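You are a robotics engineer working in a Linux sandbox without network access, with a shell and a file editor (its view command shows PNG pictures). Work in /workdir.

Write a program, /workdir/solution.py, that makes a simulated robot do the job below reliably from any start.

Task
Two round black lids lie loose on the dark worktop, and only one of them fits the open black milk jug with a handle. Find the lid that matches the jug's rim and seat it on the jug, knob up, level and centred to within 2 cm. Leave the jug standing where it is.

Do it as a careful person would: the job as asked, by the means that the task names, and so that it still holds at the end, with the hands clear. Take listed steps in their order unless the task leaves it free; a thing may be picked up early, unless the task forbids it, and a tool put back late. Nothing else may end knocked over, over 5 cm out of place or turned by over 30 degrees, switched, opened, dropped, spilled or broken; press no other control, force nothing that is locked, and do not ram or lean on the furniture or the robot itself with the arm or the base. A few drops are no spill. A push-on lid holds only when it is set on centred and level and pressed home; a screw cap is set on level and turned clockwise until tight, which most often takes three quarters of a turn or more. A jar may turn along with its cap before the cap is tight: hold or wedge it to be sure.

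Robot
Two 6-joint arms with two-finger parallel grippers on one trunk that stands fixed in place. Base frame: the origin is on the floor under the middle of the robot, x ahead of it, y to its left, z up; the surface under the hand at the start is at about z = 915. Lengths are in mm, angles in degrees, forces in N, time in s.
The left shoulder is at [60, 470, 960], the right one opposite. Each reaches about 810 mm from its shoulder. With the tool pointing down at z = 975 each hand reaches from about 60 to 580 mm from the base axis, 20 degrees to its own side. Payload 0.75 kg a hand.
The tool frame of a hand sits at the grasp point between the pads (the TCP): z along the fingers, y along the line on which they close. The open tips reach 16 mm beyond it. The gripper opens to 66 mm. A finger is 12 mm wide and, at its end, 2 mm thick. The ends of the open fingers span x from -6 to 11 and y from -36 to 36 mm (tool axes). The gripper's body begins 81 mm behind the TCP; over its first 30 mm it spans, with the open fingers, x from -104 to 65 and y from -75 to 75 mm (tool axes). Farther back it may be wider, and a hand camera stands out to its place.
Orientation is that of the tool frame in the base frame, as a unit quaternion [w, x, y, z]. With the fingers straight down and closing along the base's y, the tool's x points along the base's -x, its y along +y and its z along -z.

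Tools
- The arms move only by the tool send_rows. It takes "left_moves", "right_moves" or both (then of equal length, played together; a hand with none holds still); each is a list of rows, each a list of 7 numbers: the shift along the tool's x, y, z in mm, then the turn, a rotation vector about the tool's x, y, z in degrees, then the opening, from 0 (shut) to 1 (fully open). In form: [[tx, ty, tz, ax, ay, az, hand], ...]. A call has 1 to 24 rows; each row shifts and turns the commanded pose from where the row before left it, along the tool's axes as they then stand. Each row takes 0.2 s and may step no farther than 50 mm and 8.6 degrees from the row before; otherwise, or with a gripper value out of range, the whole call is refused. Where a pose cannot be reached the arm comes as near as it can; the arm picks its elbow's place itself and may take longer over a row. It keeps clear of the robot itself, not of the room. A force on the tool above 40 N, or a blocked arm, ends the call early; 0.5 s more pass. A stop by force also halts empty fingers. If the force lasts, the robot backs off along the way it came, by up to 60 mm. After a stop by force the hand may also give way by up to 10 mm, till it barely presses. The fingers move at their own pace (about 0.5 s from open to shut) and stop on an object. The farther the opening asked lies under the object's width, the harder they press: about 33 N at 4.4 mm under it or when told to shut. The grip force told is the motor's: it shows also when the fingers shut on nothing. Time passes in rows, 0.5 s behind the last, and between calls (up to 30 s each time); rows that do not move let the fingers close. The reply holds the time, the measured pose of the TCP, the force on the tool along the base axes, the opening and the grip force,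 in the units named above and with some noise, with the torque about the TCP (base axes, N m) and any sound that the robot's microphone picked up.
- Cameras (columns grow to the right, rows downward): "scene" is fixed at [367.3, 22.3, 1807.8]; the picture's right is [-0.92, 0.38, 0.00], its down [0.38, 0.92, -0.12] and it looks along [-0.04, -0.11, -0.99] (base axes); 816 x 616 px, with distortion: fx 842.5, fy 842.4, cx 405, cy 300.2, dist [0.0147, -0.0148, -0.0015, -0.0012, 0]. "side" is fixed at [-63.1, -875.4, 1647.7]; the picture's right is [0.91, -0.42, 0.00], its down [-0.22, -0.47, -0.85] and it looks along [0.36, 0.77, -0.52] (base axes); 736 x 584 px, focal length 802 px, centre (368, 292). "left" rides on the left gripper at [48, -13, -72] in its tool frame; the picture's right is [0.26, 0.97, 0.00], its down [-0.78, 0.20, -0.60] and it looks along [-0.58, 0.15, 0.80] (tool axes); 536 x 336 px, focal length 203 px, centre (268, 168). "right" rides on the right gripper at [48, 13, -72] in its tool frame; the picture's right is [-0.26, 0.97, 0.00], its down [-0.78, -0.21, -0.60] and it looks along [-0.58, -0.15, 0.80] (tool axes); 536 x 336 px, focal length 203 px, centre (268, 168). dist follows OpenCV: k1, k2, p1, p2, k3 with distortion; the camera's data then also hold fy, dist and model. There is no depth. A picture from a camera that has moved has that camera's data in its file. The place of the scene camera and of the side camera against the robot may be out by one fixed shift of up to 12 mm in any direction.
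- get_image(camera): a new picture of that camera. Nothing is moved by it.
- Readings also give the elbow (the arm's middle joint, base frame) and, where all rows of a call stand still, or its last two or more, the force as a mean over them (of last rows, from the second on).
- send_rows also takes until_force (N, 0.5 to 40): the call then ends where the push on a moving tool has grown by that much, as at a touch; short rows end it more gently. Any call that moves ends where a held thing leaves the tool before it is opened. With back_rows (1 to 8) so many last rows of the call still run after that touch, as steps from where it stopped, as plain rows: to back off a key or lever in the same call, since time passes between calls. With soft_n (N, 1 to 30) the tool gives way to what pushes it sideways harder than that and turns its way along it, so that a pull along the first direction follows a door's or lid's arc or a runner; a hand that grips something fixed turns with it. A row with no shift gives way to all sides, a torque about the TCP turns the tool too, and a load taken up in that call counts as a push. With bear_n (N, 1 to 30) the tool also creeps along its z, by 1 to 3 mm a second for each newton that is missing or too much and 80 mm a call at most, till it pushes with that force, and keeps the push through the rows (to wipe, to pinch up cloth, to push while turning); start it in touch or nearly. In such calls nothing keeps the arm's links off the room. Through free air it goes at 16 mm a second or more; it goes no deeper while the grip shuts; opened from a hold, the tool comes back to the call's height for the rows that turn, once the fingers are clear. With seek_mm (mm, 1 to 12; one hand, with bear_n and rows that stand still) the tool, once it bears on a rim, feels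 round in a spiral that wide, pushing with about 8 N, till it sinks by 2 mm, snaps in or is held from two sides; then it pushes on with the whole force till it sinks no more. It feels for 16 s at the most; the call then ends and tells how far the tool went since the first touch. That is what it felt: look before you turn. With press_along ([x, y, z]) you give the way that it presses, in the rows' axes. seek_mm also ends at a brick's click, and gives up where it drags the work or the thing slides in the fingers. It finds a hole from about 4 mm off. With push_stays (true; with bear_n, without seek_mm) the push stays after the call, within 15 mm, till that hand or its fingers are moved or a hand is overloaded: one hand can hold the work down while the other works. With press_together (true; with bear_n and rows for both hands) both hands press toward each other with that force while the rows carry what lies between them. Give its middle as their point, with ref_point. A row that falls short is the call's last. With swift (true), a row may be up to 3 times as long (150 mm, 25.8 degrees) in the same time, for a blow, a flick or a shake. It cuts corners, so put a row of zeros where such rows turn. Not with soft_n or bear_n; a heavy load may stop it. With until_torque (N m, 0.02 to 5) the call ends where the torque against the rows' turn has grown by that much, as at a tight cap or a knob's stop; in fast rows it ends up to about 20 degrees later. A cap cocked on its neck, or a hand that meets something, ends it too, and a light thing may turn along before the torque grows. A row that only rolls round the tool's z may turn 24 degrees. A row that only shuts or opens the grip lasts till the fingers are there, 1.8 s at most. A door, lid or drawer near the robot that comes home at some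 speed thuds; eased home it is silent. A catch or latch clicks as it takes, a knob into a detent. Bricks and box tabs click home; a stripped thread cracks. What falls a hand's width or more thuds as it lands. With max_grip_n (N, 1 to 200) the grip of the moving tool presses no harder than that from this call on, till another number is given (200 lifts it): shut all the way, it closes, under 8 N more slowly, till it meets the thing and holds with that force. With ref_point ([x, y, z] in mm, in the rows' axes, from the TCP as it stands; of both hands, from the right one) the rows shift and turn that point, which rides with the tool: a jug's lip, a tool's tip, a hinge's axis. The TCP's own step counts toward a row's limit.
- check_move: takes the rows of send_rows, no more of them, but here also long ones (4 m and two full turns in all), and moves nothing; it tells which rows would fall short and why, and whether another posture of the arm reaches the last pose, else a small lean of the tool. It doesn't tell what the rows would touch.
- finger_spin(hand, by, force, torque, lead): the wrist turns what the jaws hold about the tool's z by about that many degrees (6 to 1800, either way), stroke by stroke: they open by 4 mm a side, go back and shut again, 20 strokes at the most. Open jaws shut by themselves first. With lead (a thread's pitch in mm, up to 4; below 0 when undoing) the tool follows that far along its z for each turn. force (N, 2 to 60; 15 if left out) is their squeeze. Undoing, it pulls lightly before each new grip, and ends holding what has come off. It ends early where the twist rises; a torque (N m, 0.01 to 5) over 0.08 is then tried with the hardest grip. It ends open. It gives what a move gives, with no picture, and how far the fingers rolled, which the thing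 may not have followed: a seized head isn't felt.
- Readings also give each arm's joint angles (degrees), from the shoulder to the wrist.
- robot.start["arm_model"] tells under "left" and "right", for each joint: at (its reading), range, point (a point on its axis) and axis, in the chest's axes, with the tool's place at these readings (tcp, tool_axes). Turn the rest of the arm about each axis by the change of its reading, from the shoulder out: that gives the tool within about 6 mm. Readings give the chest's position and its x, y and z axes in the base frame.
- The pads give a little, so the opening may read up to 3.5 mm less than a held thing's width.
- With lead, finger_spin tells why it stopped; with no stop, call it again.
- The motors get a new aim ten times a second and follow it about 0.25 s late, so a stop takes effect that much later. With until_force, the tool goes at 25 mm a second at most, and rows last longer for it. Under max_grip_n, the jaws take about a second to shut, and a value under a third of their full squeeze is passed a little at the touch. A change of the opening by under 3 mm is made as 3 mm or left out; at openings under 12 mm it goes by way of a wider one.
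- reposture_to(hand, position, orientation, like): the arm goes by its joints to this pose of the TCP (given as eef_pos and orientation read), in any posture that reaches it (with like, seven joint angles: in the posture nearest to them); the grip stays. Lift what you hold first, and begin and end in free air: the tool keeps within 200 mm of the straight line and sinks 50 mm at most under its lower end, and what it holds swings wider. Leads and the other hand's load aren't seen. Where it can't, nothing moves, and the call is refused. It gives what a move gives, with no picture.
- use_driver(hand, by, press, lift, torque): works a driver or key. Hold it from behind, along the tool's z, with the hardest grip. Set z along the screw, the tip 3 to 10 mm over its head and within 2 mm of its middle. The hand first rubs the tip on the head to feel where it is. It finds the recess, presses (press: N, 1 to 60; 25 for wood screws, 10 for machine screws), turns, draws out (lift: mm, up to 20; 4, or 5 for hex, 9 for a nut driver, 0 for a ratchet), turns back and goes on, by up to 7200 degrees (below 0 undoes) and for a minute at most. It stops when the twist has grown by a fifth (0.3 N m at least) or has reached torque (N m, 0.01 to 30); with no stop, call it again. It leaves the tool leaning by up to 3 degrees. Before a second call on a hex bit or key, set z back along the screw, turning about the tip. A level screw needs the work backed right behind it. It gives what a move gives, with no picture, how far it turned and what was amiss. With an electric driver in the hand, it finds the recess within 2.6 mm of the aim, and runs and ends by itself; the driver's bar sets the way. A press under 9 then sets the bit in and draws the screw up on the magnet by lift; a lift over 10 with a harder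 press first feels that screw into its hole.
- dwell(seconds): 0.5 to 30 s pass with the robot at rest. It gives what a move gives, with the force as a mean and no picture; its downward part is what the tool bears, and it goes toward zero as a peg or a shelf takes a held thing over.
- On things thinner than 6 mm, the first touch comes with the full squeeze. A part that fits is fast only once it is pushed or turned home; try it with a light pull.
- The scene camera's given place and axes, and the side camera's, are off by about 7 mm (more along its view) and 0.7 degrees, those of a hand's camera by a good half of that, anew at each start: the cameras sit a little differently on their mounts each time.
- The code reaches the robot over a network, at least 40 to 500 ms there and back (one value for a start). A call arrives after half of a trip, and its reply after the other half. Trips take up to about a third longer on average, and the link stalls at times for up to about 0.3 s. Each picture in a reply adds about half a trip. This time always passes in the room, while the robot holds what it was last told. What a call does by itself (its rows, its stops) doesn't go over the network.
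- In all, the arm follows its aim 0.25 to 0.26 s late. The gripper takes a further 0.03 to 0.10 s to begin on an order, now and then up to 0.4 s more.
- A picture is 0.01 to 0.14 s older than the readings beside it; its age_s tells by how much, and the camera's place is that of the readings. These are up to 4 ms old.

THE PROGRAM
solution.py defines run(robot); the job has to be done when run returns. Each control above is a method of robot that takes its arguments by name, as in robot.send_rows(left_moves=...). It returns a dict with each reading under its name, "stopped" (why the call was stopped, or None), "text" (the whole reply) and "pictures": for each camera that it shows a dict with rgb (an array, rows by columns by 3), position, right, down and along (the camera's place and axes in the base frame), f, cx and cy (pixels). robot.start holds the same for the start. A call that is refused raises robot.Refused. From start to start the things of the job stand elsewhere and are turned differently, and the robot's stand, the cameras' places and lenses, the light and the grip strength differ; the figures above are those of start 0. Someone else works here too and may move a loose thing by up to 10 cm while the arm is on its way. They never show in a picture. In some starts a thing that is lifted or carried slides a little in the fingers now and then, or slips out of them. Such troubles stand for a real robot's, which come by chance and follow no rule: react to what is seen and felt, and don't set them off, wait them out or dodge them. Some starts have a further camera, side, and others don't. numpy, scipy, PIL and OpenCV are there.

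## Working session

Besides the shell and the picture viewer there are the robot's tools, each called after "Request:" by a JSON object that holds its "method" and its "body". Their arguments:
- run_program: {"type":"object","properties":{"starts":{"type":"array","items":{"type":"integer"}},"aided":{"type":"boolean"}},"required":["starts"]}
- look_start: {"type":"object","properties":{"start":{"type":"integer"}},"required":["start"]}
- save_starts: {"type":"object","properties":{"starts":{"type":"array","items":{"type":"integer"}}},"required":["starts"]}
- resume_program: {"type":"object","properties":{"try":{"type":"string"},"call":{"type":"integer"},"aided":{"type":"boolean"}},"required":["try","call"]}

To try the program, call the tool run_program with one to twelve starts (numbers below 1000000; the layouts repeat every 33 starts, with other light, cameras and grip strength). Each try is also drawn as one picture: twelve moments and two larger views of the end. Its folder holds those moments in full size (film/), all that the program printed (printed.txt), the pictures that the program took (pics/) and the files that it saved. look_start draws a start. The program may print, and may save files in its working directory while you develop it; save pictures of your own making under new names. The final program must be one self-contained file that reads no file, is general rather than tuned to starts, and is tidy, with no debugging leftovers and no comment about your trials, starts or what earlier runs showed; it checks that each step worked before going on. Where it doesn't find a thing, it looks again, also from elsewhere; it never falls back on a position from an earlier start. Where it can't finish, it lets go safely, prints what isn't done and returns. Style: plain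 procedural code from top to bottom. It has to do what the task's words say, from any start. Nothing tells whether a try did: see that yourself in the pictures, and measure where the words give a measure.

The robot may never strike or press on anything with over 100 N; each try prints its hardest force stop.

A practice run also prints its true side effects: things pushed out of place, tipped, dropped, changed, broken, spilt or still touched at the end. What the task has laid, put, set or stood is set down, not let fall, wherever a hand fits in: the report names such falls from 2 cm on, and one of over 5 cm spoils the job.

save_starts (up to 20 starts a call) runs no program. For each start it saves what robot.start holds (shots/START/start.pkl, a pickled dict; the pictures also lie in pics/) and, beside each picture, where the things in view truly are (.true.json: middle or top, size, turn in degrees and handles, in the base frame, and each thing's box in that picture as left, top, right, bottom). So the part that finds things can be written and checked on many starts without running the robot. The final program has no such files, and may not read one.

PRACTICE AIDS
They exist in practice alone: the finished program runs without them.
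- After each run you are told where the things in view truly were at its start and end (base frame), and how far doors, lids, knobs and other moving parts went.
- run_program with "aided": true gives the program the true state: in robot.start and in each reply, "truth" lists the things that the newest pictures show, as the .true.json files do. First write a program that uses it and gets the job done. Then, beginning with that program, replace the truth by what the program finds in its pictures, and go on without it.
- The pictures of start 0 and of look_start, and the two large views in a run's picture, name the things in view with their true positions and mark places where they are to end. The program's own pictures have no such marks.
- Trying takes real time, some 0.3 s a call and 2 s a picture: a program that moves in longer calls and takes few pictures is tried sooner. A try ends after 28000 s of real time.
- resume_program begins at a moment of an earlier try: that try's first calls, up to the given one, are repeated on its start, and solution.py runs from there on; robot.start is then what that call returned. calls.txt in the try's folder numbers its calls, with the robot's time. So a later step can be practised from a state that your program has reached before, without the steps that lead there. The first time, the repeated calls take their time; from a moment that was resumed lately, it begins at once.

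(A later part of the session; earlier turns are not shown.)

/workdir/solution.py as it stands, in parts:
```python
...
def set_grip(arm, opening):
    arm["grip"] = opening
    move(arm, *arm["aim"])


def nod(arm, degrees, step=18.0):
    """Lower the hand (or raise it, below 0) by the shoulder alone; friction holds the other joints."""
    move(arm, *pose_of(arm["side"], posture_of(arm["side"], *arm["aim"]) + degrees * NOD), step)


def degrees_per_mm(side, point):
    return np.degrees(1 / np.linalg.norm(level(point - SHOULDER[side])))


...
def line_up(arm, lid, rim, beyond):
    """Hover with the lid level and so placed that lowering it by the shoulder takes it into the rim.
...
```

```bash
cd /workdir; cat dev/build.sh; wc -l dev/p1.py dev/p2.py dev/p3.py; cat dev/p1.py
```

```text
cd /workdir; cat dev/p1.py dev/p2.py dev/p3.py > dev/final.py
if [ "$1" = clean ]; then cp dev/final.py solution.py; else cat dev/final.py dev/hook.py > solution.py; fi
python3 -c "import ast;ast.parse(open('solution.py').read())"; wc -l dev/final.py
  262 dev/p1.py
  319 dev/p2.py
  215 dev/p3.py
  796 total
"""Seat the lid that fits on the open milk jug.

The scene camera finds the jug and the lid of its size. A hand takes the lid by
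its knob with the tool tilted, so that the hand's own camera sees the lid and
the rim in one picture, steers the lid over the rim by that picture and lowers
it in. Lengths are in mm, angles in degrees, places in the base frame. A step
that fails raises RuntimeError, and the job is taken up again from a new look.
"""
import cv2
import numpy as np
from scipy import ndimage
from scipy.spatial.transform import Rotation

UP = np.array([0.0, 0.0, 1.0])
ZERO = np.zeros(3)
WORKTOP = 915.0

# The arms. A posture is (azimuth, shoulder, elbow, rotation vector of the wrist).
SHOULDER = {"left": np.array([60.0, 470.0, 960.0]), "right": np.array([60.0, -470.0, 960.0])}
UPPER_ARM, FOREARM, HAND = 305.9, 300.0, 200.0
REACH = 599.0                                # shoulder to wrist, with the elbow still a little bent
EASY_REACH = 540.0                           # beyond this the joints' friction may read as a stop by force
NOD = np.array([0, 1.0, 0, 0, 0, 0])         # one degree down by the shoulder alone
HOP = 4.5                                    # a rise of the shoulder that its friction cannot swallow
MOST_BIAS = np.array([1, 2.5, 3, 2, 2, 2])   # a joint that trails by more is held up by something
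TRAVEL_HEIGHT, CARRY_HEIGHT = 1210.0, 1105.0
PADS = np.array([2.5, 0, 6.6])               # where the fingers press on a knob, in the tool frame
HAND_SPHERES = np.array([                    # x, y, z in the tool frame, and radius
    [2, -36, 0, 12], [2, 36, 0, 12], [0, -50, -45, 22], [0, 50, -45, 22],
    [0, -55, -96, 25], [0, 55, -96, 25], [45, 0, -88, 30], [-75, 0, -100, 35],
    [0, 0, -140, 45], [0, 0, -200, 45]], float)

# The things, as the edges that a camera sees of them. A ring is (radius, height,
# whole or near half, points), a wall is (radius, from, to, points). The jug's
# origin is the middle of its rim, the lid's is the middle of its underside.
RIM, JUG_HEIGHT, HANDLE_REACH = 45.0, 110.0, 87.0
PLUG, PLUG_DEPTH, KNOB = RIM - 5, 6.0, 11.0
JUG = {"rings": [(RIM, 0, True, 56), (RIM - 3, 0, True, 56), (RIM - 0.5, 1 - JUG_HEIGHT, False, 32)],
       "walls": [(RIM, -100, -4, 16)]}
LID = {"rings": [(RIM + 1.6, 10, True, 64), (RIM + 1.8, 6.2, False, 48),
                 (KNOB, 34, True, 14), (KNOB, 10, False, 14)],
       "walls": [(KNOB, 12, 32, 7), (RIM + 2, 6.6, 9.4, 3)]}
FINGER_EDGES = [                             # ends in the tool frame and points, of one open finger
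    ((8.8, 32.4, 15.1), (-1.1, 32.4, 15.0), 8), ((-1.1, 32.4, 15.0), (-21.2, 37.8, -42.0), 16),
    ((8.8, 32.4, 15.1), (17.0, 37.9, -30.2), 10), ((2.4, 34.3, -1.8), (-12.8, 38.4, -44.6), 10),
    ((2.4, 34.3, -1.8), (8.9, 38.0, -36.2), 10), ((6.9, 32.6, 21.8), (16.8, 52.3, -25.5), 16)]
FINGERS = {"lines": [(np.multiply(a, (1, s, 1)), np.multiply(b, (1, s, 1)), n)
                     for a, b, n in FINGER_EDGES for s in (1, -1)]}
GOOD_FIT, FAIR_FIT = 0.33, 0.23              # share of its edges that shows of a thing found, or followed

GRASP_HEIGHT, GRASP_SHORT = 28.0, 4.0        # the TCP over the lid's underside, and short of its axis
LID_LOOKS = [(75, 60), (30, 22), (0, 8)]     # (behind, over) the grasp, on the way in
JUG_LOOKS = [(35, 45), (20, 42)]
SIDE_STEP = {"left": -35.0, "right": 35.0}   # along the tool's y, to look past a lid that hides the rim
HOVER = 12.0                                 # the lid's underside over the rim while it is lined up
PECKS = (0, -1.5, 1.5, 0, -3, 3)             # how far beyond the rim's middle each try sets the lid
RELAY_COST = 3.0
MAP_CORNER, MAP_CELL = np.array([0.0, -700.0, WORKTOP]), 4.0


# ---------------------------------------------------------------- geometry

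def unit(v):
    return v / np.linalg.norm(v, axis=-1, keepdims=True)


def level(v):
    return v * (1, 1, 0)


def turn(rotvec):
    return Rotation.from_rotvec(rotvec, degrees=True).as_matrix()


def rotvec(R):
    return Rotation.from_matrix(R).as_rotvec(degrees=True)


def heading(azimuth, pitch):
    """The frame whose z points that far round and that far down from straight up."""
    return Rotation.from_euler("ZY", [azimuth, pitch], degrees=True).as_matrix()


def angle_between(a, b):
    return np.degrees(np.arccos(np.clip(a @ b, -1, 1)))


def turn_onto(a, b):
    return turn(unit(np.cross(a, b) + 1e-12) * angle_between(a, b))


def circle(radius, n=36):
    t = np.arange(n) * 2 * np.pi / n
    return radius * np.stack([np.cos(t), np.sin(t), 0 * t], -1)


def posture_of(side, p, R):
    d = p - HAND * R[:, 2] - SHOULDER[side]
    elbow = np.arccos(np.clip((d @ d - UPPER_ARM ** 2 - FOREARM ** 2) / (2 * UPPER_ARM * FOREARM), -1, 1))
    shoulder = (np.arctan2(np.hypot(d[0], d[1]), d[2])
                - np.arctan2(FOREARM * np.sin(elbow), UPPER_ARM + FOREARM * np.cos(elbow)))
    q = np.degrees([np.arctan2(d[1], d[0]), shoulder, elbow])
    return np.r_[q, rotvec(heading(q[0], q[1] + q[2]).T @ R)]


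def pose_of(side, q):
    forearm = heading(q[0], q[1] + q[2])
    R = forearm @ turn(q[3:])
    return SHOULDER[side] + UPPER_ARM * heading(q[0], q[1])[:, 2] + FOREARM * forearm[:, 2] + HAND * R[:, 2], R


def stretch(side, p, R):
    return np.linalg.norm(p - HAND * R[:, 2] - SHOULDER[side])


def drawn_in(side, p, R, reach=REACH):
    """The point p, drawn toward the shoulder at the same height till it is in reach."""
    d = p - HAND * R[:, 2] - SHOULDER[side]
    excess = np.hypot(d[0], d[1]) - np.sqrt(reach ** 2 - d[2] ** 2)
    return p - max(excess, 0) * unit(level(d))


def overhead(side, p, R):
    return drawn_in(side, level(p) + TRAVEL_HEIGHT * UP, R, EASY_REACH)


def leaned_out(side, point, R, tip):
    """The pose that has tip (tool frame) at point, leaning a little flatter than R if reach needs it."""
    across = unit(np.cross(point - SHOULDER[side], UP))
    for lean in np.arange(0, 7, 0.25):
        leaned = turn(lean * across) @ R
        if stretch(side, point - leaned @ tip, leaned) <= REACH:
            return point - leaned @ tip, leaned
    raise RuntimeError(f"{point.round()} is out of the {side} hand's reach")


# ---------------------------------------------------------------- fitting shapes to pictures

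def project(pic, points):
    d = points - pic["position"]
    depth = np.maximum(d @ pic["along"], 1.0)
    x, y = d @ pic["right"] / depth, d @ pic["down"] / depth
    if "dist" in pic:
        k1, k2, p1, p2, k3 = pic["dist"]
        r2 = np.minimum(x * x + y * y, 1.5)
        k = 1 + r2 * (k1 + r2 * (k2 + r2 * k3))
        x, y = (x * k + 2 * p1 * x * y + p2 * (r2 + 2 * x * x),
                y * k + p1 * (r2 + 2 * y * y) + 2 * p2 * x * y)
    return np.stack([pic["cx"] + pic["f"] * x, pic["cy"] + pic.get("fy", pic["f"]) * y], -1) - 0.5


def sample(image, uv):
    flat = uv.reshape(-1, 2).astype(np.float32)
    rows = np.pad(flat, ((0, -len(flat) % 1024), (0, 0))).reshape(-1, 1024, 2)
    values = cv2.remap(image, rows, None, cv2.INTER_LINEAR)
    return values.reshape(-1, *image.shape[2:])[:len(flat)].reshape(uv.shape[:-1] + image.shape[2:])


def in_view(pic, uv, hidden=None):
    height, width = pic["rgb"].shape[:2]
    seen = (uv[..., 0] > 2) & (uv[..., 0] < width - 3) & (uv[..., 1] > 2) & (uv[..., 1] < height - 3)
    return seen if hidden is None else seen & (sample(hidden, uv) < 0.5)


def silhouette(pic, points):
    mask = np.zeros(pic["rgb"].shape[:2], np.float32)
    cv2.fillConvexPoly(mask, cv2.convexHull(project(pic, points).round().astype(np.int32)), 1)
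    return cv2.dilate(mask, np.ones((3, 3)))


def with_edges(pic):
    """Add the thin edges: (cos, sin) of twice their normal's angle, times a strength up to 1."""
    r, g, b = cv2.split(cv2.GaussianBlur(np.sqrt(pic["rgb"].astype(np.float32) / 255 + 0.01), (0, 0), 0.9))
    image = cv2.merge([(r + g + b) / 3, 1.5 * (r - g), 0.7 * (g - b)])
    gx, gy = cv2.Scharr(image, -1, 1, 0) / 32, cv2.Scharr(image, -1, 0, 1) / 32
    c, s = (gx * gx - gy * gy).sum(2), (2 * gx * gy).sum(2)
    power, angle = np.hypot(c, s), np.arctan2(s, c) / 2
    v, u = np.indices(power.shape, dtype=np.float32)
    du, dv = np.cos(angle), np.sin(angle)
    ridge = ((power >= cv2.remap(power, u + du, v + dv, cv2.INTER_LINEAR))
             & (power >= cv2.remap(power, u - du, v - dv, cv2.INTER_LINEAR)))
    grain = max(8 * np.percentile(power, 35), 0.004 ** 2)
    weight = ridge / (power + grain) / np.maximum(abs(du), abs(dv))
    return dict(pic, edges=cv2.merge([c * weight, s * weight]))


def outline(shape, centre, axis, eye):
    """Points (from the centre) and tangents of the shape's edges, as seen from eye."""
    front = unit(eye - centre - axis * ((eye - centre) @ axis))
    aside, distance = np.cross(axis, front), (eye - centre) @ front
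    points, tangents = [], []
    for radius, height, whole, n in shape.get("rings", []):
        t = (np.arange(n) + 0.5) * 2 * np.pi / n
        t = t[whole | (np.cos(t) * distance > radius), None]
        points.append(radius * (np.cos(t) * front + np.sin(t) * aside) + height * axis)
        tangents.append(np.cos(t) * aside - np.sin(t) * front)
    lines = list(shape.get("lines", []))
    for radius, low, high, n in shape.get("walls", []):
        if distance > 1.2 * radius:
            c = radius / distance
            for s in (np.sqrt(1 - c * c), -np.sqrt(1 - c * c)):
                foot = radius * (c * front + s * aside)
                lines.append((foot + low * axis, foot + high * axis, n))
    for a, b, n in lines:
        points.append(a + (b - a) * (np.arange(n)[:, None] + 0.5) / n)
        tangents.append(np.tile(unit(b - a), (n, 1)))
    return np.vstack(points), np.vstack(tangents)


def trace(pic, points, tangents):
    """Pixels of edge points, their normals, and the normals coded like the picture's edges."""
    uv = project(pic, points)
    du, dv = np.moveaxis(unit(project(pic, points + 0.5 * tangents) - uv + 1e-9), -1, 0)
    return uv, np.stack([-dv, du], -1), np.stack([dv * dv - du * du, -2 * du * dv], -1)


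def refine(pic, shape, centre, axis, shifts, turns, hidden=None):
    """Pull a shape onto the edges near it. The shifts and turns tell how it may well have moved."""
    steps, drift = np.arange(-6, 6.01, 0.5), np.zeros(len(shifts) + len(turns))
    for width in (3, 2.5, 2, 1.5, 1.2, 1, 1, 0.8, 0.8):
        points, tangents = outline(shape, centre, axis, pic["position"])
        uv, normals, codes = trace(pic, centre + points, tangents)
        seen = in_view(pic, uv, hidden)
        if seen.sum() < 12:
            return {"centre": centre, "axis": axis, "score": 0.0}
        points, uv, normals, codes = points[seen], uv[seen], normals[seen], codes[seen]
        edges = sample(pic["edges"], uv[:, None] + steps[:, None] * normals[:, None])
        strength = np.linalg.norm(edges, axis=-1)
        agreement = np.clip((edges * codes[:, None]).sum(-1) / (strength + 1e-6), 0, 1) ** 4
        pull = 0.5 * strength * agreement * np.exp(-steps ** 2 / (2 * width ** 2))
        support = pull.sum(1)
        offset, weight = pull @ steps / (support + 1e-6), support / (support + 0.25)
        motions = [*shifts, *(np.radians(np.cross(spin, points)) for spin in turns)]
        J = np.array([250 * ((project(pic, centre + points + m / 250) - uv) * normals).sum(1) for m in motions])
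        prior = 4 * width ** 2
        step = 1.3 * np.linalg.solve(J * weight @ J.T + prior * np.eye(len(J)), J @ (weight * offset) - prior * drift)
        centre, axis, drift = centre + step[:3] @ shifts, turn(step[3:] @ turns) @ axis, drift + step
    return {"centre": centre, "axis": axis, "score": np.minimum(support, 1).sum() / (len(support) + 10)}


def best_places(pic, grid, points, tangents, blur, count, hidden=None):
    """The places of a grid at which the edge points lie best on the picture's edges."""
    uv, _, codes = trace(pic, grid[..., None, :] + points, tangents)
    edges = sample(cv2.GaussianBlur(pic["edges"], (0, 0), blur) * 2.5 * blur, uv)
    seen = in_view(pic, uv, hidden)
    score = (np.clip((edges * codes).sum(-1), 0, 1) * seen).sum(-1) / (seen.sum(-1) + 8)
    peaks = score == ndimage.maximum_filter(score, 5)
    return grid[peaks][np.argsort(-score[peaks])[:count]]


def locate(pic, shape, centre, axis, span, hidden=None, lean=5.0):
    """The best fit of a shape within span (x, y, z) of where it is expected."""
    pixel = np.linalg.norm(centre - pic["position"]) / pic["f"]
    step = max(2 * pixel, (8 * np.prod(span) / 12000) ** (1 / 3))
    ticks = [np.arange(-(s // step), s // step + 1) * step for s in span]
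    grid = centre + np.stack(np.meshgrid(*ticks, indexing="ij"), -1)
    points, tangents = outline(shape, centre, axis, pic["position"])
    places = best_places(pic, grid, points[::2], tangents[::2], max(1.2, 0.5 * step / pixel), 6, hidden)
    fits = [refine(pic, shape, place, axis, 50 * np.eye(3), lean * np.eye(3)[:2], hidden) for place in [centre, *places]]
    return max(fits, key=lambda fit: fit["score"] - 0.1 * np.linalg.norm((fit["centre"] - centre) / span))
```

```bash
cd /workdir; cat dev/p2.py
```

```text
# ---------------------------------------------------------------- moving an arm

def take_up_arm(robot, side):
    """An arm's state. Its camera's true place is found from the open fingers in its picture.

    offset and tilt turn a pose in the scene camera's picture into this arm's readings, once it is gauged.
    """
    arm = {"robot": robot, "side": side, "grip": 1.0, "bias": 0.5 * NOD,
           "gauged": False, "offset": ZERO, "tilt": np.eye(3)}
    read(arm, robot.start)
    p, R = arm["aim"] = arm["pose"]
    pic = with_edges(robot.start["pictures"][side])
    pic.update({key: R.T @ pic[key] for key in ("right", "down", "along")}, position=R.T @ (pic["position"] - p))
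    fingers = locate(pic, FINGERS, ZERO, UP, (11, 11, 11), lean=0.01)
    arm["mount_error"] = fingers["centre"] if fingers["score"] > GOOD_FIT else ZERO
    return arm


def read(arm, reply):
    w, x, y, z = reply[arm["side"] + "_orientation"]
    arm["pose"] = np.array(reply[arm["side"] + "_eef_pos"]), Rotation.from_quat([x, y, z, w]).as_matrix()
    arm["gap"] = reply[arm["side"] + "_finger_gap"]


def glide(arm, goal, step):
    """Turn all joints evenly to a posture and come to rest. Tells why the robot stopped short, if it did."""
    side = arm["side"]
    start, (p, R) = posture_of(side, *arm["aim"]), pose_of(side, goal)
    length = max(1.3 * np.linalg.norm(p - arm["aim"][0]), 5 * np.linalg.norm(rotvec(arm["aim"][1].T @ R)),
                 10 * abs(goal - start)[0], 6 * abs(goal - start).max())
    poses = [pose_of(side, q) for q in np.linspace(start, goal, int(length / step) + 2)] + [(p, R)]
    rows = [np.r_[R0.T @ (p1 - p0), rotvec(R0.T @ R1), arm["grip"]].round(5).tolist()
            for (p0, R0), (p1, R1) in zip(poses, poses[1:])]
    for first in range(0, len(rows), 24):
        reply = arm["robot"].send_rows(**{side + "_moves": rows[first:first + 24]})
        read(arm, reply)
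        arm["aim"] = arm["pose"] if reply["stopped"] else poses[min(first + 24, len(rows))]
        if reply["stopped"]:
            return reply["stopped"]
    return None


def move(arm, p, R, step=30.0):
    """Go to a pose. After a stop by force it goes on more slowly: once, or more often with the arm stretched."""
    side = arm["side"]
    for stops in range(12):
        stopped = glide(arm, posture_of(side, p, R), min(step, 15.0) if stops else step)
        if not stopped:
            return
        if "force" not in stopped or (stops and stretch(side, *arm["pose"]) < EASY_REACH):
            break
    raise RuntimeError(f"the {side} arm was {stopped}")


def set_grip(arm, opening):
    arm["grip"] = opening
    move(arm, *arm["aim"])


def nod(arm, degrees, step=18.0):
    """Lower the hand (or raise it, below 0) by the shoulder alone; friction holds the other joints."""
    move(arm, *pose_of(arm["side"], posture_of(arm["side"], *arm["aim"]) + degrees * NOD), step)


def degrees_per_mm(side, point):
    return np.degrees(1 / np.linalg.norm(level(point - SHOULDER[side])))


def settle(arm, p, R, tolerance, tip=ZERO):
    """Bring tip (tool frame) to where the pose puts it, correcting the soft joints by their readings.

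    The shoulder always arrives from above, so that its friction acts the same way each time.
    """
    side = arm["side"]
    goal, per_mm = posture_of(side, p, R), degrees_per_mm(side, p)
    aim, error = goal + arm["bias"] - 0.2 * NOD, goal - posture_of(side, *arm["pose"])
    for _ in range(10):
        if error[1] < -(1.5 + tolerance) * per_mm:
            nod(arm, -HOP)
            move(arm, *pose_of(side, aim - HOP * NOD))
        else:
            aim[1] = max(aim[1], posture_of(side, *arm["aim"])[1])
        move(arm, *pose_of(side, aim), 24.0)
        now = posture_of(side, *arm["pose"])
        arm["bias"] = np.clip(aim - now, -MOST_BIAS, MOST_BIAS)
        high = (arm["pose"][0] + arm["pose"][1] @ tip - p - R @ tip)[2]
        lowered, lowered_R = pose_of(side, now + high * per_mm * NOD)
        miss = np.linalg.norm(level(lowered + lowered_R @ tip - p - R @ tip))
        if miss < tolerance and abs(high) < 1.5 + tolerance:
            return
        error = high * per_mm * NOD if miss < tolerance else goal - now
        aim = now + arm["bias"] + 0.8 * error
    if np.hypot(miss, high) > 8 + tolerance:
        raise RuntimeError(f"the {side} hand does not get to {p.round()}")


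def stand_off(arm, p, R, back, rise, tolerance):
    """Settle that far behind and over the pose."""
    point = p - back * unit(level(R[:, 2])) + rise * UP
    settle(arm, drawn_in(arm["side"], point, R), R, tolerance)


def lift(arm):
    """Up by the shoulder, till the hand and a lid in it would clear the jug."""
    p = arm["pose"][0]
    nod(arm, -HOP - max(CARRY_HEIGHT + arm["offset"][2] - p[2], 30) * degrees_per_mm(arm["side"], p))


def withdraw(arm):
    if arm["pose"][0][2] < TRAVEL_HEIGHT - 70:
        lift(arm)
        move(arm, overhead(arm["side"], *arm["aim"]), arm["aim"][1])


def travel(arm, p, R):
    withdraw(arm)
    move(arm, overhead(arm["side"], p, R), R)


def park(arm):
    """Back near the shoulder, out of the scene camera's view. A hand far out to its side draws in first."""
    shoulder = SHOULDER[arm["side"]]
    outward = np.array([0, np.sign(shoulder[1]), 0])
    place = shoulder + (100, 0, 220) - 55 * outward
    if np.linalg.norm(arm["aim"][0] - place) > 1:
        withdraw(arm)
        if (arm["aim"][0] - shoulder) @ outward > 40:
            move(arm, shoulder + 220 * UP + 110 * outward, heading(90 * outward[1], 180))
        move(arm, place, heading(0, 180))


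def hand_picture(arm):
    pic = with_edges(arm["robot"].get_image(camera=arm["side"])["pictures"][arm["side"]])
    return dict(pic, position=pic["position"] - arm["pose"][1] @ arm["mount_error"])


# ---------------------------------------------------------------- surveying the worktop

def with_worktop(pic):
    """Add the mask of the bare worktop, which is redder than what stands on it."""
    r, g, b = cv2.split(cv2.GaussianBlur(pic["rgb"].astype(np.float32), (0, 0), 2))
    redness = np.clip(1000 * (r - g) / (r + g + b + 15), 0, 200).astype(np.uint8)
    redder = cv2.threshold(redness, 0, 1, cv2.THRESH_OTSU)[1]
    return dict(pic, worktop=(redder * (g - b < 0.55 * (r - g))).astype(np.float32))


def candidates(pic, shape, height, doubted):
    """Places where the shape may stand at that height, each with a merit."""
    radius, ring_height = shape["rings"][0][:2]
    grid = np.stack(np.meshgrid(np.arange(220, 820, 3.0), np.arange(-540, 540, 3.0), height, indexing="ij"), -1)
    points, tangents = outline(shape, ZERO, UP, np.array([1e-3, 0, 1e3]))
    eye, brightness, found = pic["position"], pic["rgb"].mean(2).astype(np.float32), []
    for place in best_places(pic, grid, points[::3], tangents[::3], 1.5, 16):
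        inner = project(pic, place + ring_height * UP + np.vstack([circle(k * radius) for k in (0.4, 0.65, 0.9)]))
        outer = project(pic, place + ring_height * UP + np.vstack([circle(radius + 9), circle(radius + 25)]))
        seen, bare = in_view(pic, inner), in_view(pic, outer) & (sample(pic["worktop"], outer) > 0.5)
        if seen.sum() < 30 or bare.sum() < 15 or sample(pic["worktop"], inner)[seen].mean() > 0.6:
            continue
        fit = locate(pic, shape, place, UP, (14, 14, 28), lean=0.3)
        ground = np.median(sample(brightness, outer)[bare])
        pale_inside = sample(brightness, inner)[seen].mean() / ground
        pale_edge = np.median(sample(brightness, project(pic, fit["centre"] + ring_height * UP + circle(radius - 1)))) / ground
        merit = fit["score"] - 0.004 * max(abs(fit["centre"][2] - height) - 25, 0)   # of the right size
        merit -= 0.3 * np.clip(pale_edge - 1.7, 0, 1)                                # black at the edge
        if shape is LID:
            merit -= 0.3 * np.clip(pale_inside - 1.35, 0, 1)                         # black all over
        else:
            merit -= 0.4 * np.clip(1.35 - pale_inside, 0, 0.25)                      # bright inside
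        if merit > GOOD_FIT:
            centre = eye + (fit["centre"] - eye) * (height - eye[2]) / (fit["centre"][2] - eye[2])
            found.append((merit - 0.15 * sum(np.linalg.norm(centre - doubt) < 40 for doubt in doubted), centre))
    return found


def best_pair(jugs, lids):
    """The likeliest jug and lid that are not one and the same thing; None for what is missing."""
    pairs = [(a + b, jug, lid) for a, jug in jugs for b, lid in lids if np.linalg.norm(level(jug - lid)) > 2 * RIM - 10]
    pairs = pairs or [(a, jug, None) for a, jug in jugs] or [(0, None, None)]
    return max(pairs, key=lambda pair: pair[0])[1:]


def lid_on_jug(pic, seat):
    """The lid's place if the jug looks more lidded than open, else None."""
    merits = [(0, None)] + candidates(pic, LID, seat[2], [])
    merits = [(merit, lid) for merit, lid in merits if lid is None or np.linalg.norm(lid - seat) < RIM]
    merits += [(merit, None) for merit, jug in candidates(pic, JUG, seat[2] + PLUG_DEPTH, [])
               if np.linalg.norm(jug - seat) < 25]
    return max(merits, key=lambda pair: pair[0])[1]


def survey(robot, arms, world):
    """Find the jug and the lid as wide as its rim: from the scene camera, else from the hands."""
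    pic = world["pic"] = with_worktop(with_edges(robot.get_image(camera="scene")["pictures"]["scene"]))
    seat = world.get("seat")                 # known once the lid has been taken to the jug
    world["lid"] = None if seat is None else lid_on_jug(pic, seat)
    world["on_jug"] = world["lid"] is not None
    if world["on_jug"]:
        return
    jugs, lids = [], []
    for arm in (None, *arms.values()):
        if arm:
            travel(arm, np.array([380.0, 0.3 * SHOULDER[arm["side"]][1], 0]), heading(0, 160))
            pic = with_worktop(hand_picture(arm))
            park(arm)
        jugs = jugs or candidates(pic, JUG, WORKTOP + JUG_HEIGHT, world["doubted"])
        lids += candidates(pic, LID, WORKTOP, world["doubted"])
        jug, lid = best_pair(jugs, lids)
        if lid is not None:
            world.update(jug=jug, lid=lid)
            return
    if seat is None:
        raise RuntimeError(f"the {'jug' if jug is None else 'lid'} is not to be seen")
    world.update(lid=seat, on_jug=True)


def map_obstacles(world):
    """Add the worktop's front edge, the jug and its handle as posts (top and radius),
    and a map of the distance to whatever else is not seen to be bare worktop."""
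    pic = world["pic"]
    cells = MAP_CORNER + MAP_CELL * np.stack(np.meshgrid(np.arange(250), np.arange(350), 0), -1)[:, :, 0]
    uv = project(pic, cells)
    bare = ndimage.binary_opening(in_view(pic, uv) & (sample(pic["worktop"], uv) > 0.5), iterations=3)
    patches, _ = ndimage.label(bare)
    world["front"] = np.percentile(cells[patches == np.bincount(patches[bare]).argmax()][:, 0], 2)
    ring = world["jug"] + circle(HANDLE_REACH - 15, 72)
    handle = ring[sample(pic["worktop"], project(pic, ring - 15 * UP)) < 0.7]
    world["posts"] = np.array([[*world["jug"], RIM]] + [[*point, 15] for point in handle])
    known = silhouette(pic, world["jug"] + np.vstack([circle(RIM + 6), circle(RIM + 6) - JUG_HEIGHT * UP]))
    known += silhouette(pic, world["lid"] + circle(RIM + 8))
    taken = ~bare & (sample(known, uv) == 0) & (cells[..., 0] > world["front"] + 40)
    patches, _ = ndimage.label(ndimage.binary_opening(taken, iterations=3))
    wide = MAP_CELL * ndimage.distance_transform_edt(patches > 0) > 35      # stains and glare are smaller
    taken = np.isin(patches, patches[wide])
    distance = ndimage.distance_transform_edt(~taken) - ndimage.distance_transform_edt(taken)
    world["room"] = MAP_CELL * distance.astype(np.float32)


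def room_at(world, points):
    """How far the scene camera's lines of sight through the points pass from obstacles."""
    eye = world["pic"]["position"]
    scale = (eye[2] - points[..., 2:]) / (eye[2] - WORKTOP)
    cells = (eye + (points - eye) / scale - MAP_CORNER)[..., :2] / MAP_CELL
    return scale[..., 0] * sample(world["room"], np.clip(cells, 0, np.subtract(world["room"].shape[::-1], 1)))


# ---------------------------------------------------------------- choosing how to go about it

def grasp_point(lid, R):
    return lid + GRASP_HEIGHT * UP - GRASP_SHORT * unit(level(R[:, 2]))


def crowding(world, side, path, R):
    """A cost for how near hand and forearm come to obstacles along a path of the TCP."""
    q = posture_of(side, path[0], R)
    forearm = -HAND * R[:, 2] - np.outer([70, 140], heading(q[0], q[1] + q[2])[:, 2])
    centres = path[:, None] + np.vstack([HAND_SPHERES[:, :3] @ R.T, forearm])
    radii = np.r_[HAND_SPHERES[:, 3], 35, 35]
    room = np.where(centres[..., 2] - radii < TRAVEL_HEIGHT - 30, room_at(world, centres) - radii, np.inf)
    cost = (0.3 * np.clip(1 - room.min(0) / 40, 0, 2) ** 2 + np.clip(1 - room.min(0) / 15, 0, 3) ** 2 / 2).sum()
    if path[:, 2].min() < world["jug"][2]:
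        off = centres[..., None, :] - world["posts"][:, :3]
        aside = np.linalg.norm(level(off), axis=-1) - world["posts"][:, 3]
        room = np.hypot(np.maximum(aside, 0), np.maximum(off[..., 2], 0)).min(-1) - radii
        cost += 3 * (np.clip(1 - room.min(0) / 30, 0, 3) ** 2).sum()
    return cost


def best_approach(world, arm, lid, tilt, stand_offs):
    """(cost, orientation as read) of the best way for a hand at that tilt to hold a lid at a place."""
    side, best = arm["side"], (np.inf, None)
    toward = lid - SHOULDER[side]
    for swing in sorted(range(-56, 57, 8), key=abs):
        R = heading(np.degrees(np.arctan2(toward[1], toward[0])) + swing, 180 - tilt)
        p = grasp_point(lid, R)
        as_read = p + arm["offset"], arm["tilt"] @ R
        strain = max(stretch(side, *as_read) - EASY_REACH, 0) / (REACH - EASY_REACH)
        cost = (swing / 50) ** 2 + 2.5 * strain ** 5
        if strain > 1.4 or cost > best[0]:
            continue
        wrist_bend = angle_between(turn(posture_of(side, *as_read)[3:])[:, 2], UP)
        path = np.array([p - back * unit(level(R[:, 2])) + rise * UP for back, rise in stand_offs])
        path = np.vstack([path[::-1], np.linspace(path[0], overhead(side, path[0], R), 5)[1:]])
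        cost += 2 * max(1 - wrist_bend / 16, 0) + crowding(world, side, path, R)
        if cost < best[0]:
            best = cost, as_read[1]
    return best


def best_carry(world, arms, source, target, target_stand_offs):
    """The best arm, tilt and orientations for taking the lid from source to target."""
    plans = []
    for arm in arms.values():
        for tilt in (55, 58, 61):
            pick_cost, pick_R = best_approach(world, arm, source, tilt, LID_LOOKS + [(0, 100), (0, 0)])
            put_cost, put_R = best_approach(world, arm, target, tilt, target_stand_offs + [(0, 0)])
            plans.append({"cost": pick_cost + put_cost + (tilt - 55) / 4, "arm": arm,
                          "pick_R": pick_R, "put_R": put_R, "target": target})
    return min(plans, key=lambda plan: plan["cost"])


def make_plan(world, arms):
    """Straight to the jug, or first to a free spot on the worktop from which a hand can get it there."""
    seat = world["jug"] - PLUG_DEPTH * UP
    best = dict(best_carry(world, arms, world["lid"], seat, JUG_LOOKS), relay=False)
    if best["cost"] > RELAY_COST:
        spots = np.stack(np.meshgrid(np.arange(300, 680, 25.0), np.arange(-250, 250, 25.0), WORKTOP), -1).reshape(-1, 3)
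        free = ((spots[:, 0] > world["front"] + RIM + 30) & (room_at(world, spots) > RIM + 25)
                & (np.linalg.norm(level(spots - world["jug"]), axis=-1) > HANDLE_REACH + RIM + 15))
        for spot in spots[free]:
            cost = RELAY_COST + best_carry(world, arms, spot, seat, JUG_LOOKS)["cost"]
            if cost < best["cost"]:
                first = best_carry(world, arms, world["lid"], spot, [(0, 160), (0, 100)])
                if cost + first["cost"] < best["cost"]:
                    best = dict(first, cost=cost + first["cost"], relay=True)
    if best["cost"] == np.inf:
        raise RuntimeError("no hand reaches both the lid and the jug")
    return best
```

```bash
cd /workdir; cat dev/p3.py; cat dev/hook.py 2>/dev/null; ls dev
```

```text
# ---------------------------------------------------------------- the steps of the job

def gauge(arm, world):
    """Look at the jug from near by, to learn how this arm's readings differ from the scene camera's."""
    side = arm["side"]
    shape, centre = (LID, world["lid"]) if world["on_jug"] else (JUG, world["jug"])
    toward = unit(level(centre - SHOULDER[side]))
    R = heading(np.degrees(np.arctan2(toward[1], toward[0])), 125)
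    p = drawn_in(side, centre - 65 * toward + 85 * UP, R, EASY_REACH)
    travel(arm, p, R)
    move(arm, p, R)
    fit = locate(hand_picture(arm), shape, centre, UP, (50, 50, 30))
    if fit["score"] < GOOD_FIT or angle_between(fit["axis"], UP) > 15:
        world["doubted"].append(centre)
        raise RuntimeError("the jug is not where the scene camera saw it")
    p, tilt = arm["pose"][0], turn_onto(UP, fit["axis"])
    arm.update(gauged=True, tilt=tilt, offset=p + tilt.T @ (fit["centre"] - p) - centre)


def holds_knob(arm):
    return arm["grip"] == 0 and abs(arm["gap"] - 2 * KNOB) < 5


def grip_knob(arm, lid):
    p, R = arm["pose"]
    arm["gripped"] = arm["held"] = R.T @ (lid["centre"] - p) * (1, 0, 1), unit(R.T @ lid["axis"] * (1, 0, 1))
    set_grip(arm, 0.0)
    if not holds_knob(arm):
        raise RuntimeError(f"the fingers shut to {arm['gap']} mm, not on the knob")


def pick(arm, world, R):
    """Close in on the lid by the hand's camera, grip its knob and lift it."""
    lid, level_R = {"centre": world["lid"] + arm["offset"], "axis": arm["tilt"] @ UP}, arm["tilt"].T @ R
    p = grasp_point(lid["centre"], R)
    travel(arm, p - LID_LOOKS[0][0] * unit(level(R[:, 2])), R)
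    for (back, rise), span in zip(LID_LOOKS, ((32, 32, 20), (14, 14, 14), (8, 8, 8))):
        stand_off(arm, p, R, back, rise, 1.5 + back / 20)
        lid = locate(hand_picture(arm), LID, lid["centre"], lid["axis"], span)
        if lid["score"] < (GOOD_FIT if back else FAIR_FIT) or angle_between(lid["axis"], UP) > 15:
            world["doubted"].append(world["lid"])
            raise RuntimeError("the lid is not where it was seen")
        tilt = turn_onto(UP, lid["axis"])
        p, R = leaned_out(arm["side"], lid["centre"] + tilt @ grasp_point(ZERO, level_R), tilt @ level_R, ZERO)
    settle(arm, p, R, 1.5)
    arm["taken_from"] = arm["pose"]
    grip_knob(arm, lid)
    lift(arm)
    if not holds_knob(arm):
        raise RuntimeError("the lid has left the fingers")


def set_down(arm, p, R):
    """Carry the lifted lid over a pose, lower it till the hand stops following, and let go."""
    stand_off(arm, p, R, 0, CARRY_HEIGHT + arm["offset"][2] - p[2], 15)
    stand_off(arm, p, R, 0, 25, 4)
    top = arm["pose"][0][2]
    for lowered in range(6, 60, 6):
        nod(arm, 6 * degrees_per_mm(arm["side"], p), 8.0)
        if lowered - (top - arm["pose"][0][2]) > 10:
            break
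    set_grip(arm, 1.0)


def see_held_lid(arm, pic):
    """Where the lid is in the fingers; since it was gripped it may have slid along its knob and swung."""
    p, R = arm["pose"]
    across, fits = R[:, 1], []
    for degrees in range(-15, 16, 3):
        swung = turn(degrees * across) @ R
        centre, axis = p + R @ PADS + swung @ (arm["gripped"][0] - PADS), swung @ arm["gripped"][1]
        ahead = np.cross(across, axis)
        grid = centre + np.arange(-18, 5, 0.7)[:, None, None] * axis + np.arange(-2, 3)[:, None] * across
        shifts, turns = np.array([5 * axis, 2 * across, 1.5 * ahead]), np.array([2 * across, 0.7 * ahead])
        fits += [refine(pic, LID, place, axis, shifts, turns)
                 for place in best_places(pic, grid, *outline(LID, centre, axis, pic["position"]), 1.2, 2)]
    lid = max(fits, key=lambda fit: fit["score"] - 0.01 * angle_between(fit["axis"], R @ arm["gripped"][1]))
    if lid["score"] < FAIR_FIT:
        raise RuntimeError("the lid is not to be seen in the fingers")
    arm["held"] = R.T @ (lid["centre"] - p), R.T @ lid["axis"]
    return lid


def see_lid_and_rim(arm, rim, span, lean):
    """Both from one picture; a rim that does not show stays as expected, with a score of 0."""
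    if not holds_knob(arm):
        raise RuntimeError("the lid has left the fingers")
    pic = hand_picture(arm)
    lid = see_held_lid(arm, pic)
    body = np.vstack([circle(RIM + 3) + 10 * UP, circle(RIM + 3) + 5 * UP, circle(PLUG + 1), circle(KNOB) + 34 * UP])
    hidden = silhouette(pic, lid["centre"] + body @ turn_onto(UP, lid["axis"]).T)
    fit = locate(pic, JUG, rim["centre"], rim["axis"], span, hidden, lean)
    shows = fit["score"] > GOOD_FIT and angle_between(fit["axis"], arm["tilt"] @ UP) < 8
    return lid, (fit if shows else dict(rim, score=0.0))


def carry_to_jug(arm, jug, R):
    """Bring the lifted lid to where its hand's camera sees the rim, under it or else beside it."""
    expected = {"centre": jug + arm["offset"], "axis": arm["tilt"] @ UP}
    p = grasp_point(expected["centre"] - PLUG_DEPTH * UP, R)
    for (back, rise), aside in zip(JUG_LOOKS, (0, SIDE_STEP[arm["side"]])):
        stand_off(arm, p + aside * R[:, 1], R, back, rise, 4)
        lid, rim = see_lid_and_rim(arm, expected, (24, 24, 18), 3.0)
        if rim["score"]:
            return lid, rim
    arm["gauged"] = False
    raise RuntimeError("the jug's rim is not where it was seen")


def descent(side, point, rim):
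    """How a point moves for each mm that the shoulder lowers it, in the hand's picture."""
    across = np.cross(UP, point - SHOULDER[side])
    way = turn_onto(UP, rim["axis"]) @ np.cross(across, point - SHOULDER[side])
    return way / -(way @ rim["axis"])


def line_up(arm, lid, rim, beyond):
    """Hover with the lid level and so placed that lowering it by the shoulder takes it into the rim.

    The hand's picture leans against the arm's readings as the rim's axis does in it.
    """
    side, R = arm["side"], arm["pose"][1]
    beyond = beyond * unit(np.cross(R[:, 1], rim["axis"]))
    for _ in range(6):
        if angle_between(R @ arm["held"][1], rim["axis"]) > 1.5:
            R = turn_onto(R @ arm["held"][1], rim["axis"]) @ R
        over = rim["centre"] + beyond - HOVER * descent(side, rim["centre"], rim)
        aim = lid["centre"] + turn_onto(rim["axis"], UP) @ (over - lid["centre"])
        settle(arm, *leaned_out(side, aim, R, arm["held"][0]), 0.7, arm["held"][0])
        lid, rim = see_lid_and_rim(arm, dict(rim, centre=rim["centre"] + aim - over), (6, 6, 4), 1.5)
        height = (lid["centre"] - rim["centre"]) @ rim["axis"]
        miss = np.linalg.norm(lid["centre"] + height * descent(side, lid["centre"], rim) - rim["centre"] - beyond)
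        if miss < 1.1 and height < HOVER + 6 and angle_between(lid["axis"], rim["axis"]) < 5:
            break
    return lid, rim


def plug_depth(lid, rim):
    """How far the highest point of the plug's lower edge is under the rim."""
    slant = np.radians(angle_between(lid["axis"], rim["axis"]))
    return (rim["centre"] - lid["centre"]) @ rim["axis"] - PLUG * np.sin(slant)


def put_in(arm, lid, rim):
    """Lower the held lid into the rim and let go, taking it up again whenever it lands on the edge."""
    for beyond in PECKS:
        lid, rim = line_up(arm, lid, rim, beyond)
        drop = (lid["centre"] - rim["centre"]) @ rim["axis"] + PLUG_DEPTH + 3
        nod(arm, drop * degrees_per_mm(arm["side"], arm["pose"][0]), 5.0)
        lid = see_held_lid(arm, hand_picture(arm))
        if plug_depth(lid, rim) < 0.5:
            continue
        set_grip(arm, 1.0)
        lid = see_held_lid(arm, hand_picture(arm))
        if plug_depth(lid, rim) > 2:
            return
        grip_knob(arm, lid)
    raise RuntimeError("the lid does not go into the rim")


def move_lid(arms, world):
    """Take the lid onto the jug, or to a spot in better reach. Tells whether it went into the rim."""
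    map_obstacles(world)
    while True:
        plan = make_plan(world, arms)
        arm = plan["arm"]
        for other in arms.values():
            if other is not arm:
                park(other)
        if arm["gauged"]:
            break
        gauge(arm, world)
    pick(arm, world, plan["pick_R"])
    if plan["relay"]:
        set_down(arm, grasp_point(plan["target"] + arm["offset"], plan["put_R"]), plan["put_R"])
        print(f"The {arm['side']} hand set the lid down at {plan['target'][:2]}, in better reach.")
        return False
    world["seat"] = plan["target"]
    put_in(arm, *carry_to_jug(arm, world["jug"], plan["put_R"]))
    return True


def clear_hands(arms):
    """Put a held lid back where it was taken, open the hands and park them."""
    for arm in arms.values():
        for _ in range(3):
            try:
                if holds_knob(arm):
                    lift(arm)
                if holds_knob(arm):
                    set_down(arm, *arm["taken_from"])
                elif arm["grip"] < 1:
                    set_grip(arm, 1.0)
                park(arm)
                break
            except (RuntimeError, arm["robot"].Refused) as trouble:
                print(f"While clearing the hands, {trouble}.")


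def run(robot):
    arms = {side: take_up_arm(robot, side) for side in SHOULDER}
    world, went_in = {"doubted": []}, False
    for _ in range(10):
        clear_hands(arms)
        try:
            survey(robot, arms, world)
            if went_in and np.linalg.norm(world["lid"] - world["seat"]) < 20:
                print("The lid is seated on the jug.")
                return
            went_in = move_lid(arms, world)
        except (RuntimeError, robot.Refused) as trouble:
            went_in = False
            print(f"Looking again, as {trouble}.")
    clear_hands(arms)
    print("The lid is in the jug's rim." if went_in else "Not done: the lid is not seated on the jug.")


# ======== development hook (not part of the final program)
import pickle as _pk, time as _tm
np.set_printoptions(precision=1, suppress=True, linewidth=200)
_X = []
_L, _T, _OUT, _N, _S = [], {}, [], [0], [0]
def _say(*a, loud=False):
    t = ' '.join(str(x) for x in a); _OUT.append(t)
    if loud: print(t)
def _tl():
    l = _T.get('frother lid'); j = _T.get('frother jug')
    s = ''
    if l: s += f"lid {l['centre']} tilt {l.get('tilt')}"
    if j:
        a = np.radians(j['yaw']); s += f" jug {np.array(j['centre'][:2]) - 21 * np.array([np.cos(a), np.sin(a)])} z {j['centre'][2]} tilt {j.get('tilt')}"
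    return s
class _R:
    def __init__(s, r): s.r = r; s.start = r.start; s.Refused = r.Refused
    def get_image(s, **k):
        o = s.r.get_image(**k); _N[0] += 1
        _T.clear(); _T.update({t['name']: t for t in o.get('truth', [])})
        _L.append(dict(cam=k['camera'], n=_N[0], truth=dict(_T), fits=[], pic={a: b for a, b in o['pictures'][k['camera']].items() if a != 'rgb'}))
        return o
    def send_rows(s, **k):
        o = s.r.send_rows(**k); _N[0] += 1; s.t = o['time']
        h = 'left' if 'left_moves' in k else 'right'; f = np.linalg.norm(o[h + '_contact_force'])
        _OUT.append(f"      #{_N[0]} t{o['time']} {h} {len(k[h + '_moves'])} {o[h + '_eef_pos']} gap {o[h + '_finger_gap']} F {o[h + '_contact_force']} q {o[h + '_joint angles']}")
        _X.append((_N[0], k, {a: b for a, b in o.items() if a not in ('pictures', 'truth')}))
        for l in o['text'].split('\n'):
            if not l.startswith(('time', 'left', 'right', 'chest', 'stops so far', 'stopped in row')): _say('TEXT', _N[0], l[:200], loud=True)
        if o['stopped']: _say('STOPPED', _N[0], h, o['stopped'][8:15], o['stopped'][28:75], 'el', o[h + '_joint angles'][3] - 11.3, loud='force' not in o['stopped'] or o[h + '_joint angles'][3] > 64); _S[0] += 1
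        return o
def _wrap(name, after):
    f = globals()[name]
    def g(*a, **k):
        n = _N[0]; r = f(*a, **k); after(r, n, *a, **k); return r
    globals()[name] = g
def _loc(r, n, pic, shape, c, ax, span, *a, **k):
    if _L and 'worktop' not in pic and shape is not FINGERS:
        _L[-1]['fits'].append(('LID' if shape is LID else 'JUG', r)); _L[-1]['pic']['position'] = pic['position']
        _say('   fit', _N[0], 'LID' if shape is LID else 'JUG', r['centre'], 'd', r['centre'] - c, 'ax', np.degrees(r['axis'][:2]), f"{r['score']:.2f}", _tl())
_wrap('locate', _loc)
def _gl(r, n, arm, *a):
    _OUT[-1] += ' lag ' + str(posture_of(arm['side'], *arm['aim']) - posture_of(arm['side'], *arm['pose']))
_wrap('glide', _gl)
def _pk2(r, n, arm):
    d = arm['pose'][0] - arm['aim'][0]
    if np.linalg.norm(d) > 12: _say('PARK OFFSET', _N[0], d, loud=True)
_wrap('park', _pk2)
_wrap('settle', lambda r, n, arm, p, R, tol, *a: _say('  settle', _N[0] - n, 'calls', f'tol {tol:.1f}', arm['pose'][0] - p, 'bias', arm['bias'].round(2)))
_wrap('survey', lambda r, n, rob, arms, w: _say('survey', _N[0], w['jug'], w['lid'], w['on_jug'], _tl()))
_wrap('take_up_arm', lambda r, n, *a: _say('mount', r['mount_error']))
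_wrap('gauge', lambda r, n, arm, w: _say('gauged', arm['side'], arm['offset'], rotvec(arm['tilt'])))
def _pl(r, n, w, arms):
    arm = r['arm']
    def d(x, R): return f"az {np.degrees(np.arctan2(R[1,2],R[0,2])):.0f} el {posture_of(arm['side'],grasp_point(x+arm['offset'],R),R)[2]:.0f}"
    _say('plan', arm['side'], f"t {180-angle_between((arm['tilt'].T@r['pick_R'])[:,2],UP):.0f} cost {r['cost']:.1f}", 'RELAY' if r['relay'] else '', d(w['lid'], r['pick_R']), '->', d(r['target'], r['put_R']), loud=arm['gauged'])
_wrap('make_plan', _pl)
_wrap('grip_knob', lambda r, n, arm, *a: _say('picked', _N[0], 'gap', arm['gap'], 'held', arm['held'][0]))
def _hl(r, n, arm, pic):
    _L[-1]['fits'].append(('LID', r)); _L[-1]['pic']['position'] = pic['position']
    _say('   fit', _N[0], 'LID', r['centre'], 'ax', np.degrees(r['axis'][:2]), f"{r['score']:.2f}", _tl())
    _say('   held', arm['held'][0], f"slid {(arm['held'][0]-arm['gripped'][0])@arm['gripped'][1]:.1f} swung {angle_between(arm['held'][1],arm['gripped'][1]):.1f}")
_wrap('see_held_lid', _hl)
def _lu(r, n, arm, *a):
    lid, rim = r[:2]; h = (lid['centre'] - rim['centre']) @ rim['axis']
    _say('lined up', _N[0] - n, 'calls h', round(h, 1), 'miss', (lid['centre'] + h * descent(arm['side'], lid['centre'], rim) - rim['centre'])[:2], 'tilt', round(angle_between(lid['axis'], rim['axis']), 1), f"{lid['score']:.2f} {rim['score']:.2f} slid {(arm['held'][0]-arm['gripped'][0])@arm['gripped'][1]:.0f}", loud=True)
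_wrap('line_up', _lu)
def _pd(r, n, lid, rim):
    l = _T.get('frother lid'); _say('depth', _N[0], round(r, 1), 'tilt', round(angle_between(lid['axis'], rim['axis']), 1), l and (l['centre'][2], l['tilt']), loud=True)
_wrap('plug_depth', _pd)
_run = run
def run(robot):
    r = _R(robot)
    try: _run(r)
    finally:
        print('time', r.t, 'calls', _N[0], 'pics', len(_L), 'stops', _S[0])
        open('log.txt', 'w').write('\n'.join(_OUT)); _pk.dump(_L, open('log.pkl', 'wb')); _pk.dump(_X, open('rows.pkl', 'wb'))
a5.py
build.sh
ds.py
e1.py
e2.py
e3.py
e4.py
e5.py
e6.py
e7.py
final.py
fing.py
fr.py
hook.py
kin.py
lib.py
mont.py
p1.py
p2.py
p3.py
servo.py
show.py
showlog.py
t_held.py
t_held2.py
t_held3.py
t_held4.py
t_held5.py
t_held6.py
t_mask.py
t_onjug.py
t_pale.py
t_plan.py
t_plan2.py
t_plan3.py
t_rim.py
t_rim2.py
t_s3.py
t_side.py
t_side2.py
t_surv.py
t_surv2.py
t_swing.py
tr.py
vis.py
zoom.py
```

```bash
cd /workdir; sh dev/build.sh; cat >> solution.py <<'EOF'

# ---- forced path: first put leaves the lid on the rim
_put_in = put_in
_first = [True]
def put_in(arm, lid, rim):
    if not _first[0]:
        return _put_in(arm, lid, rim)
    _first[0] = False
    lid, rim = line_up(arm, lid, rim, -9)
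    drop = (lid["centre"] - rim["centre"]) @ rim["axis"] + 2
    nod(arm, drop * degrees_per_mm(arm["side"], arm["pose"][0]), 5.0)
    set_grip(arm, 1.0)
    raise RuntimeError("FORCED")
EOF
```

```text
796 dev/final.py
```

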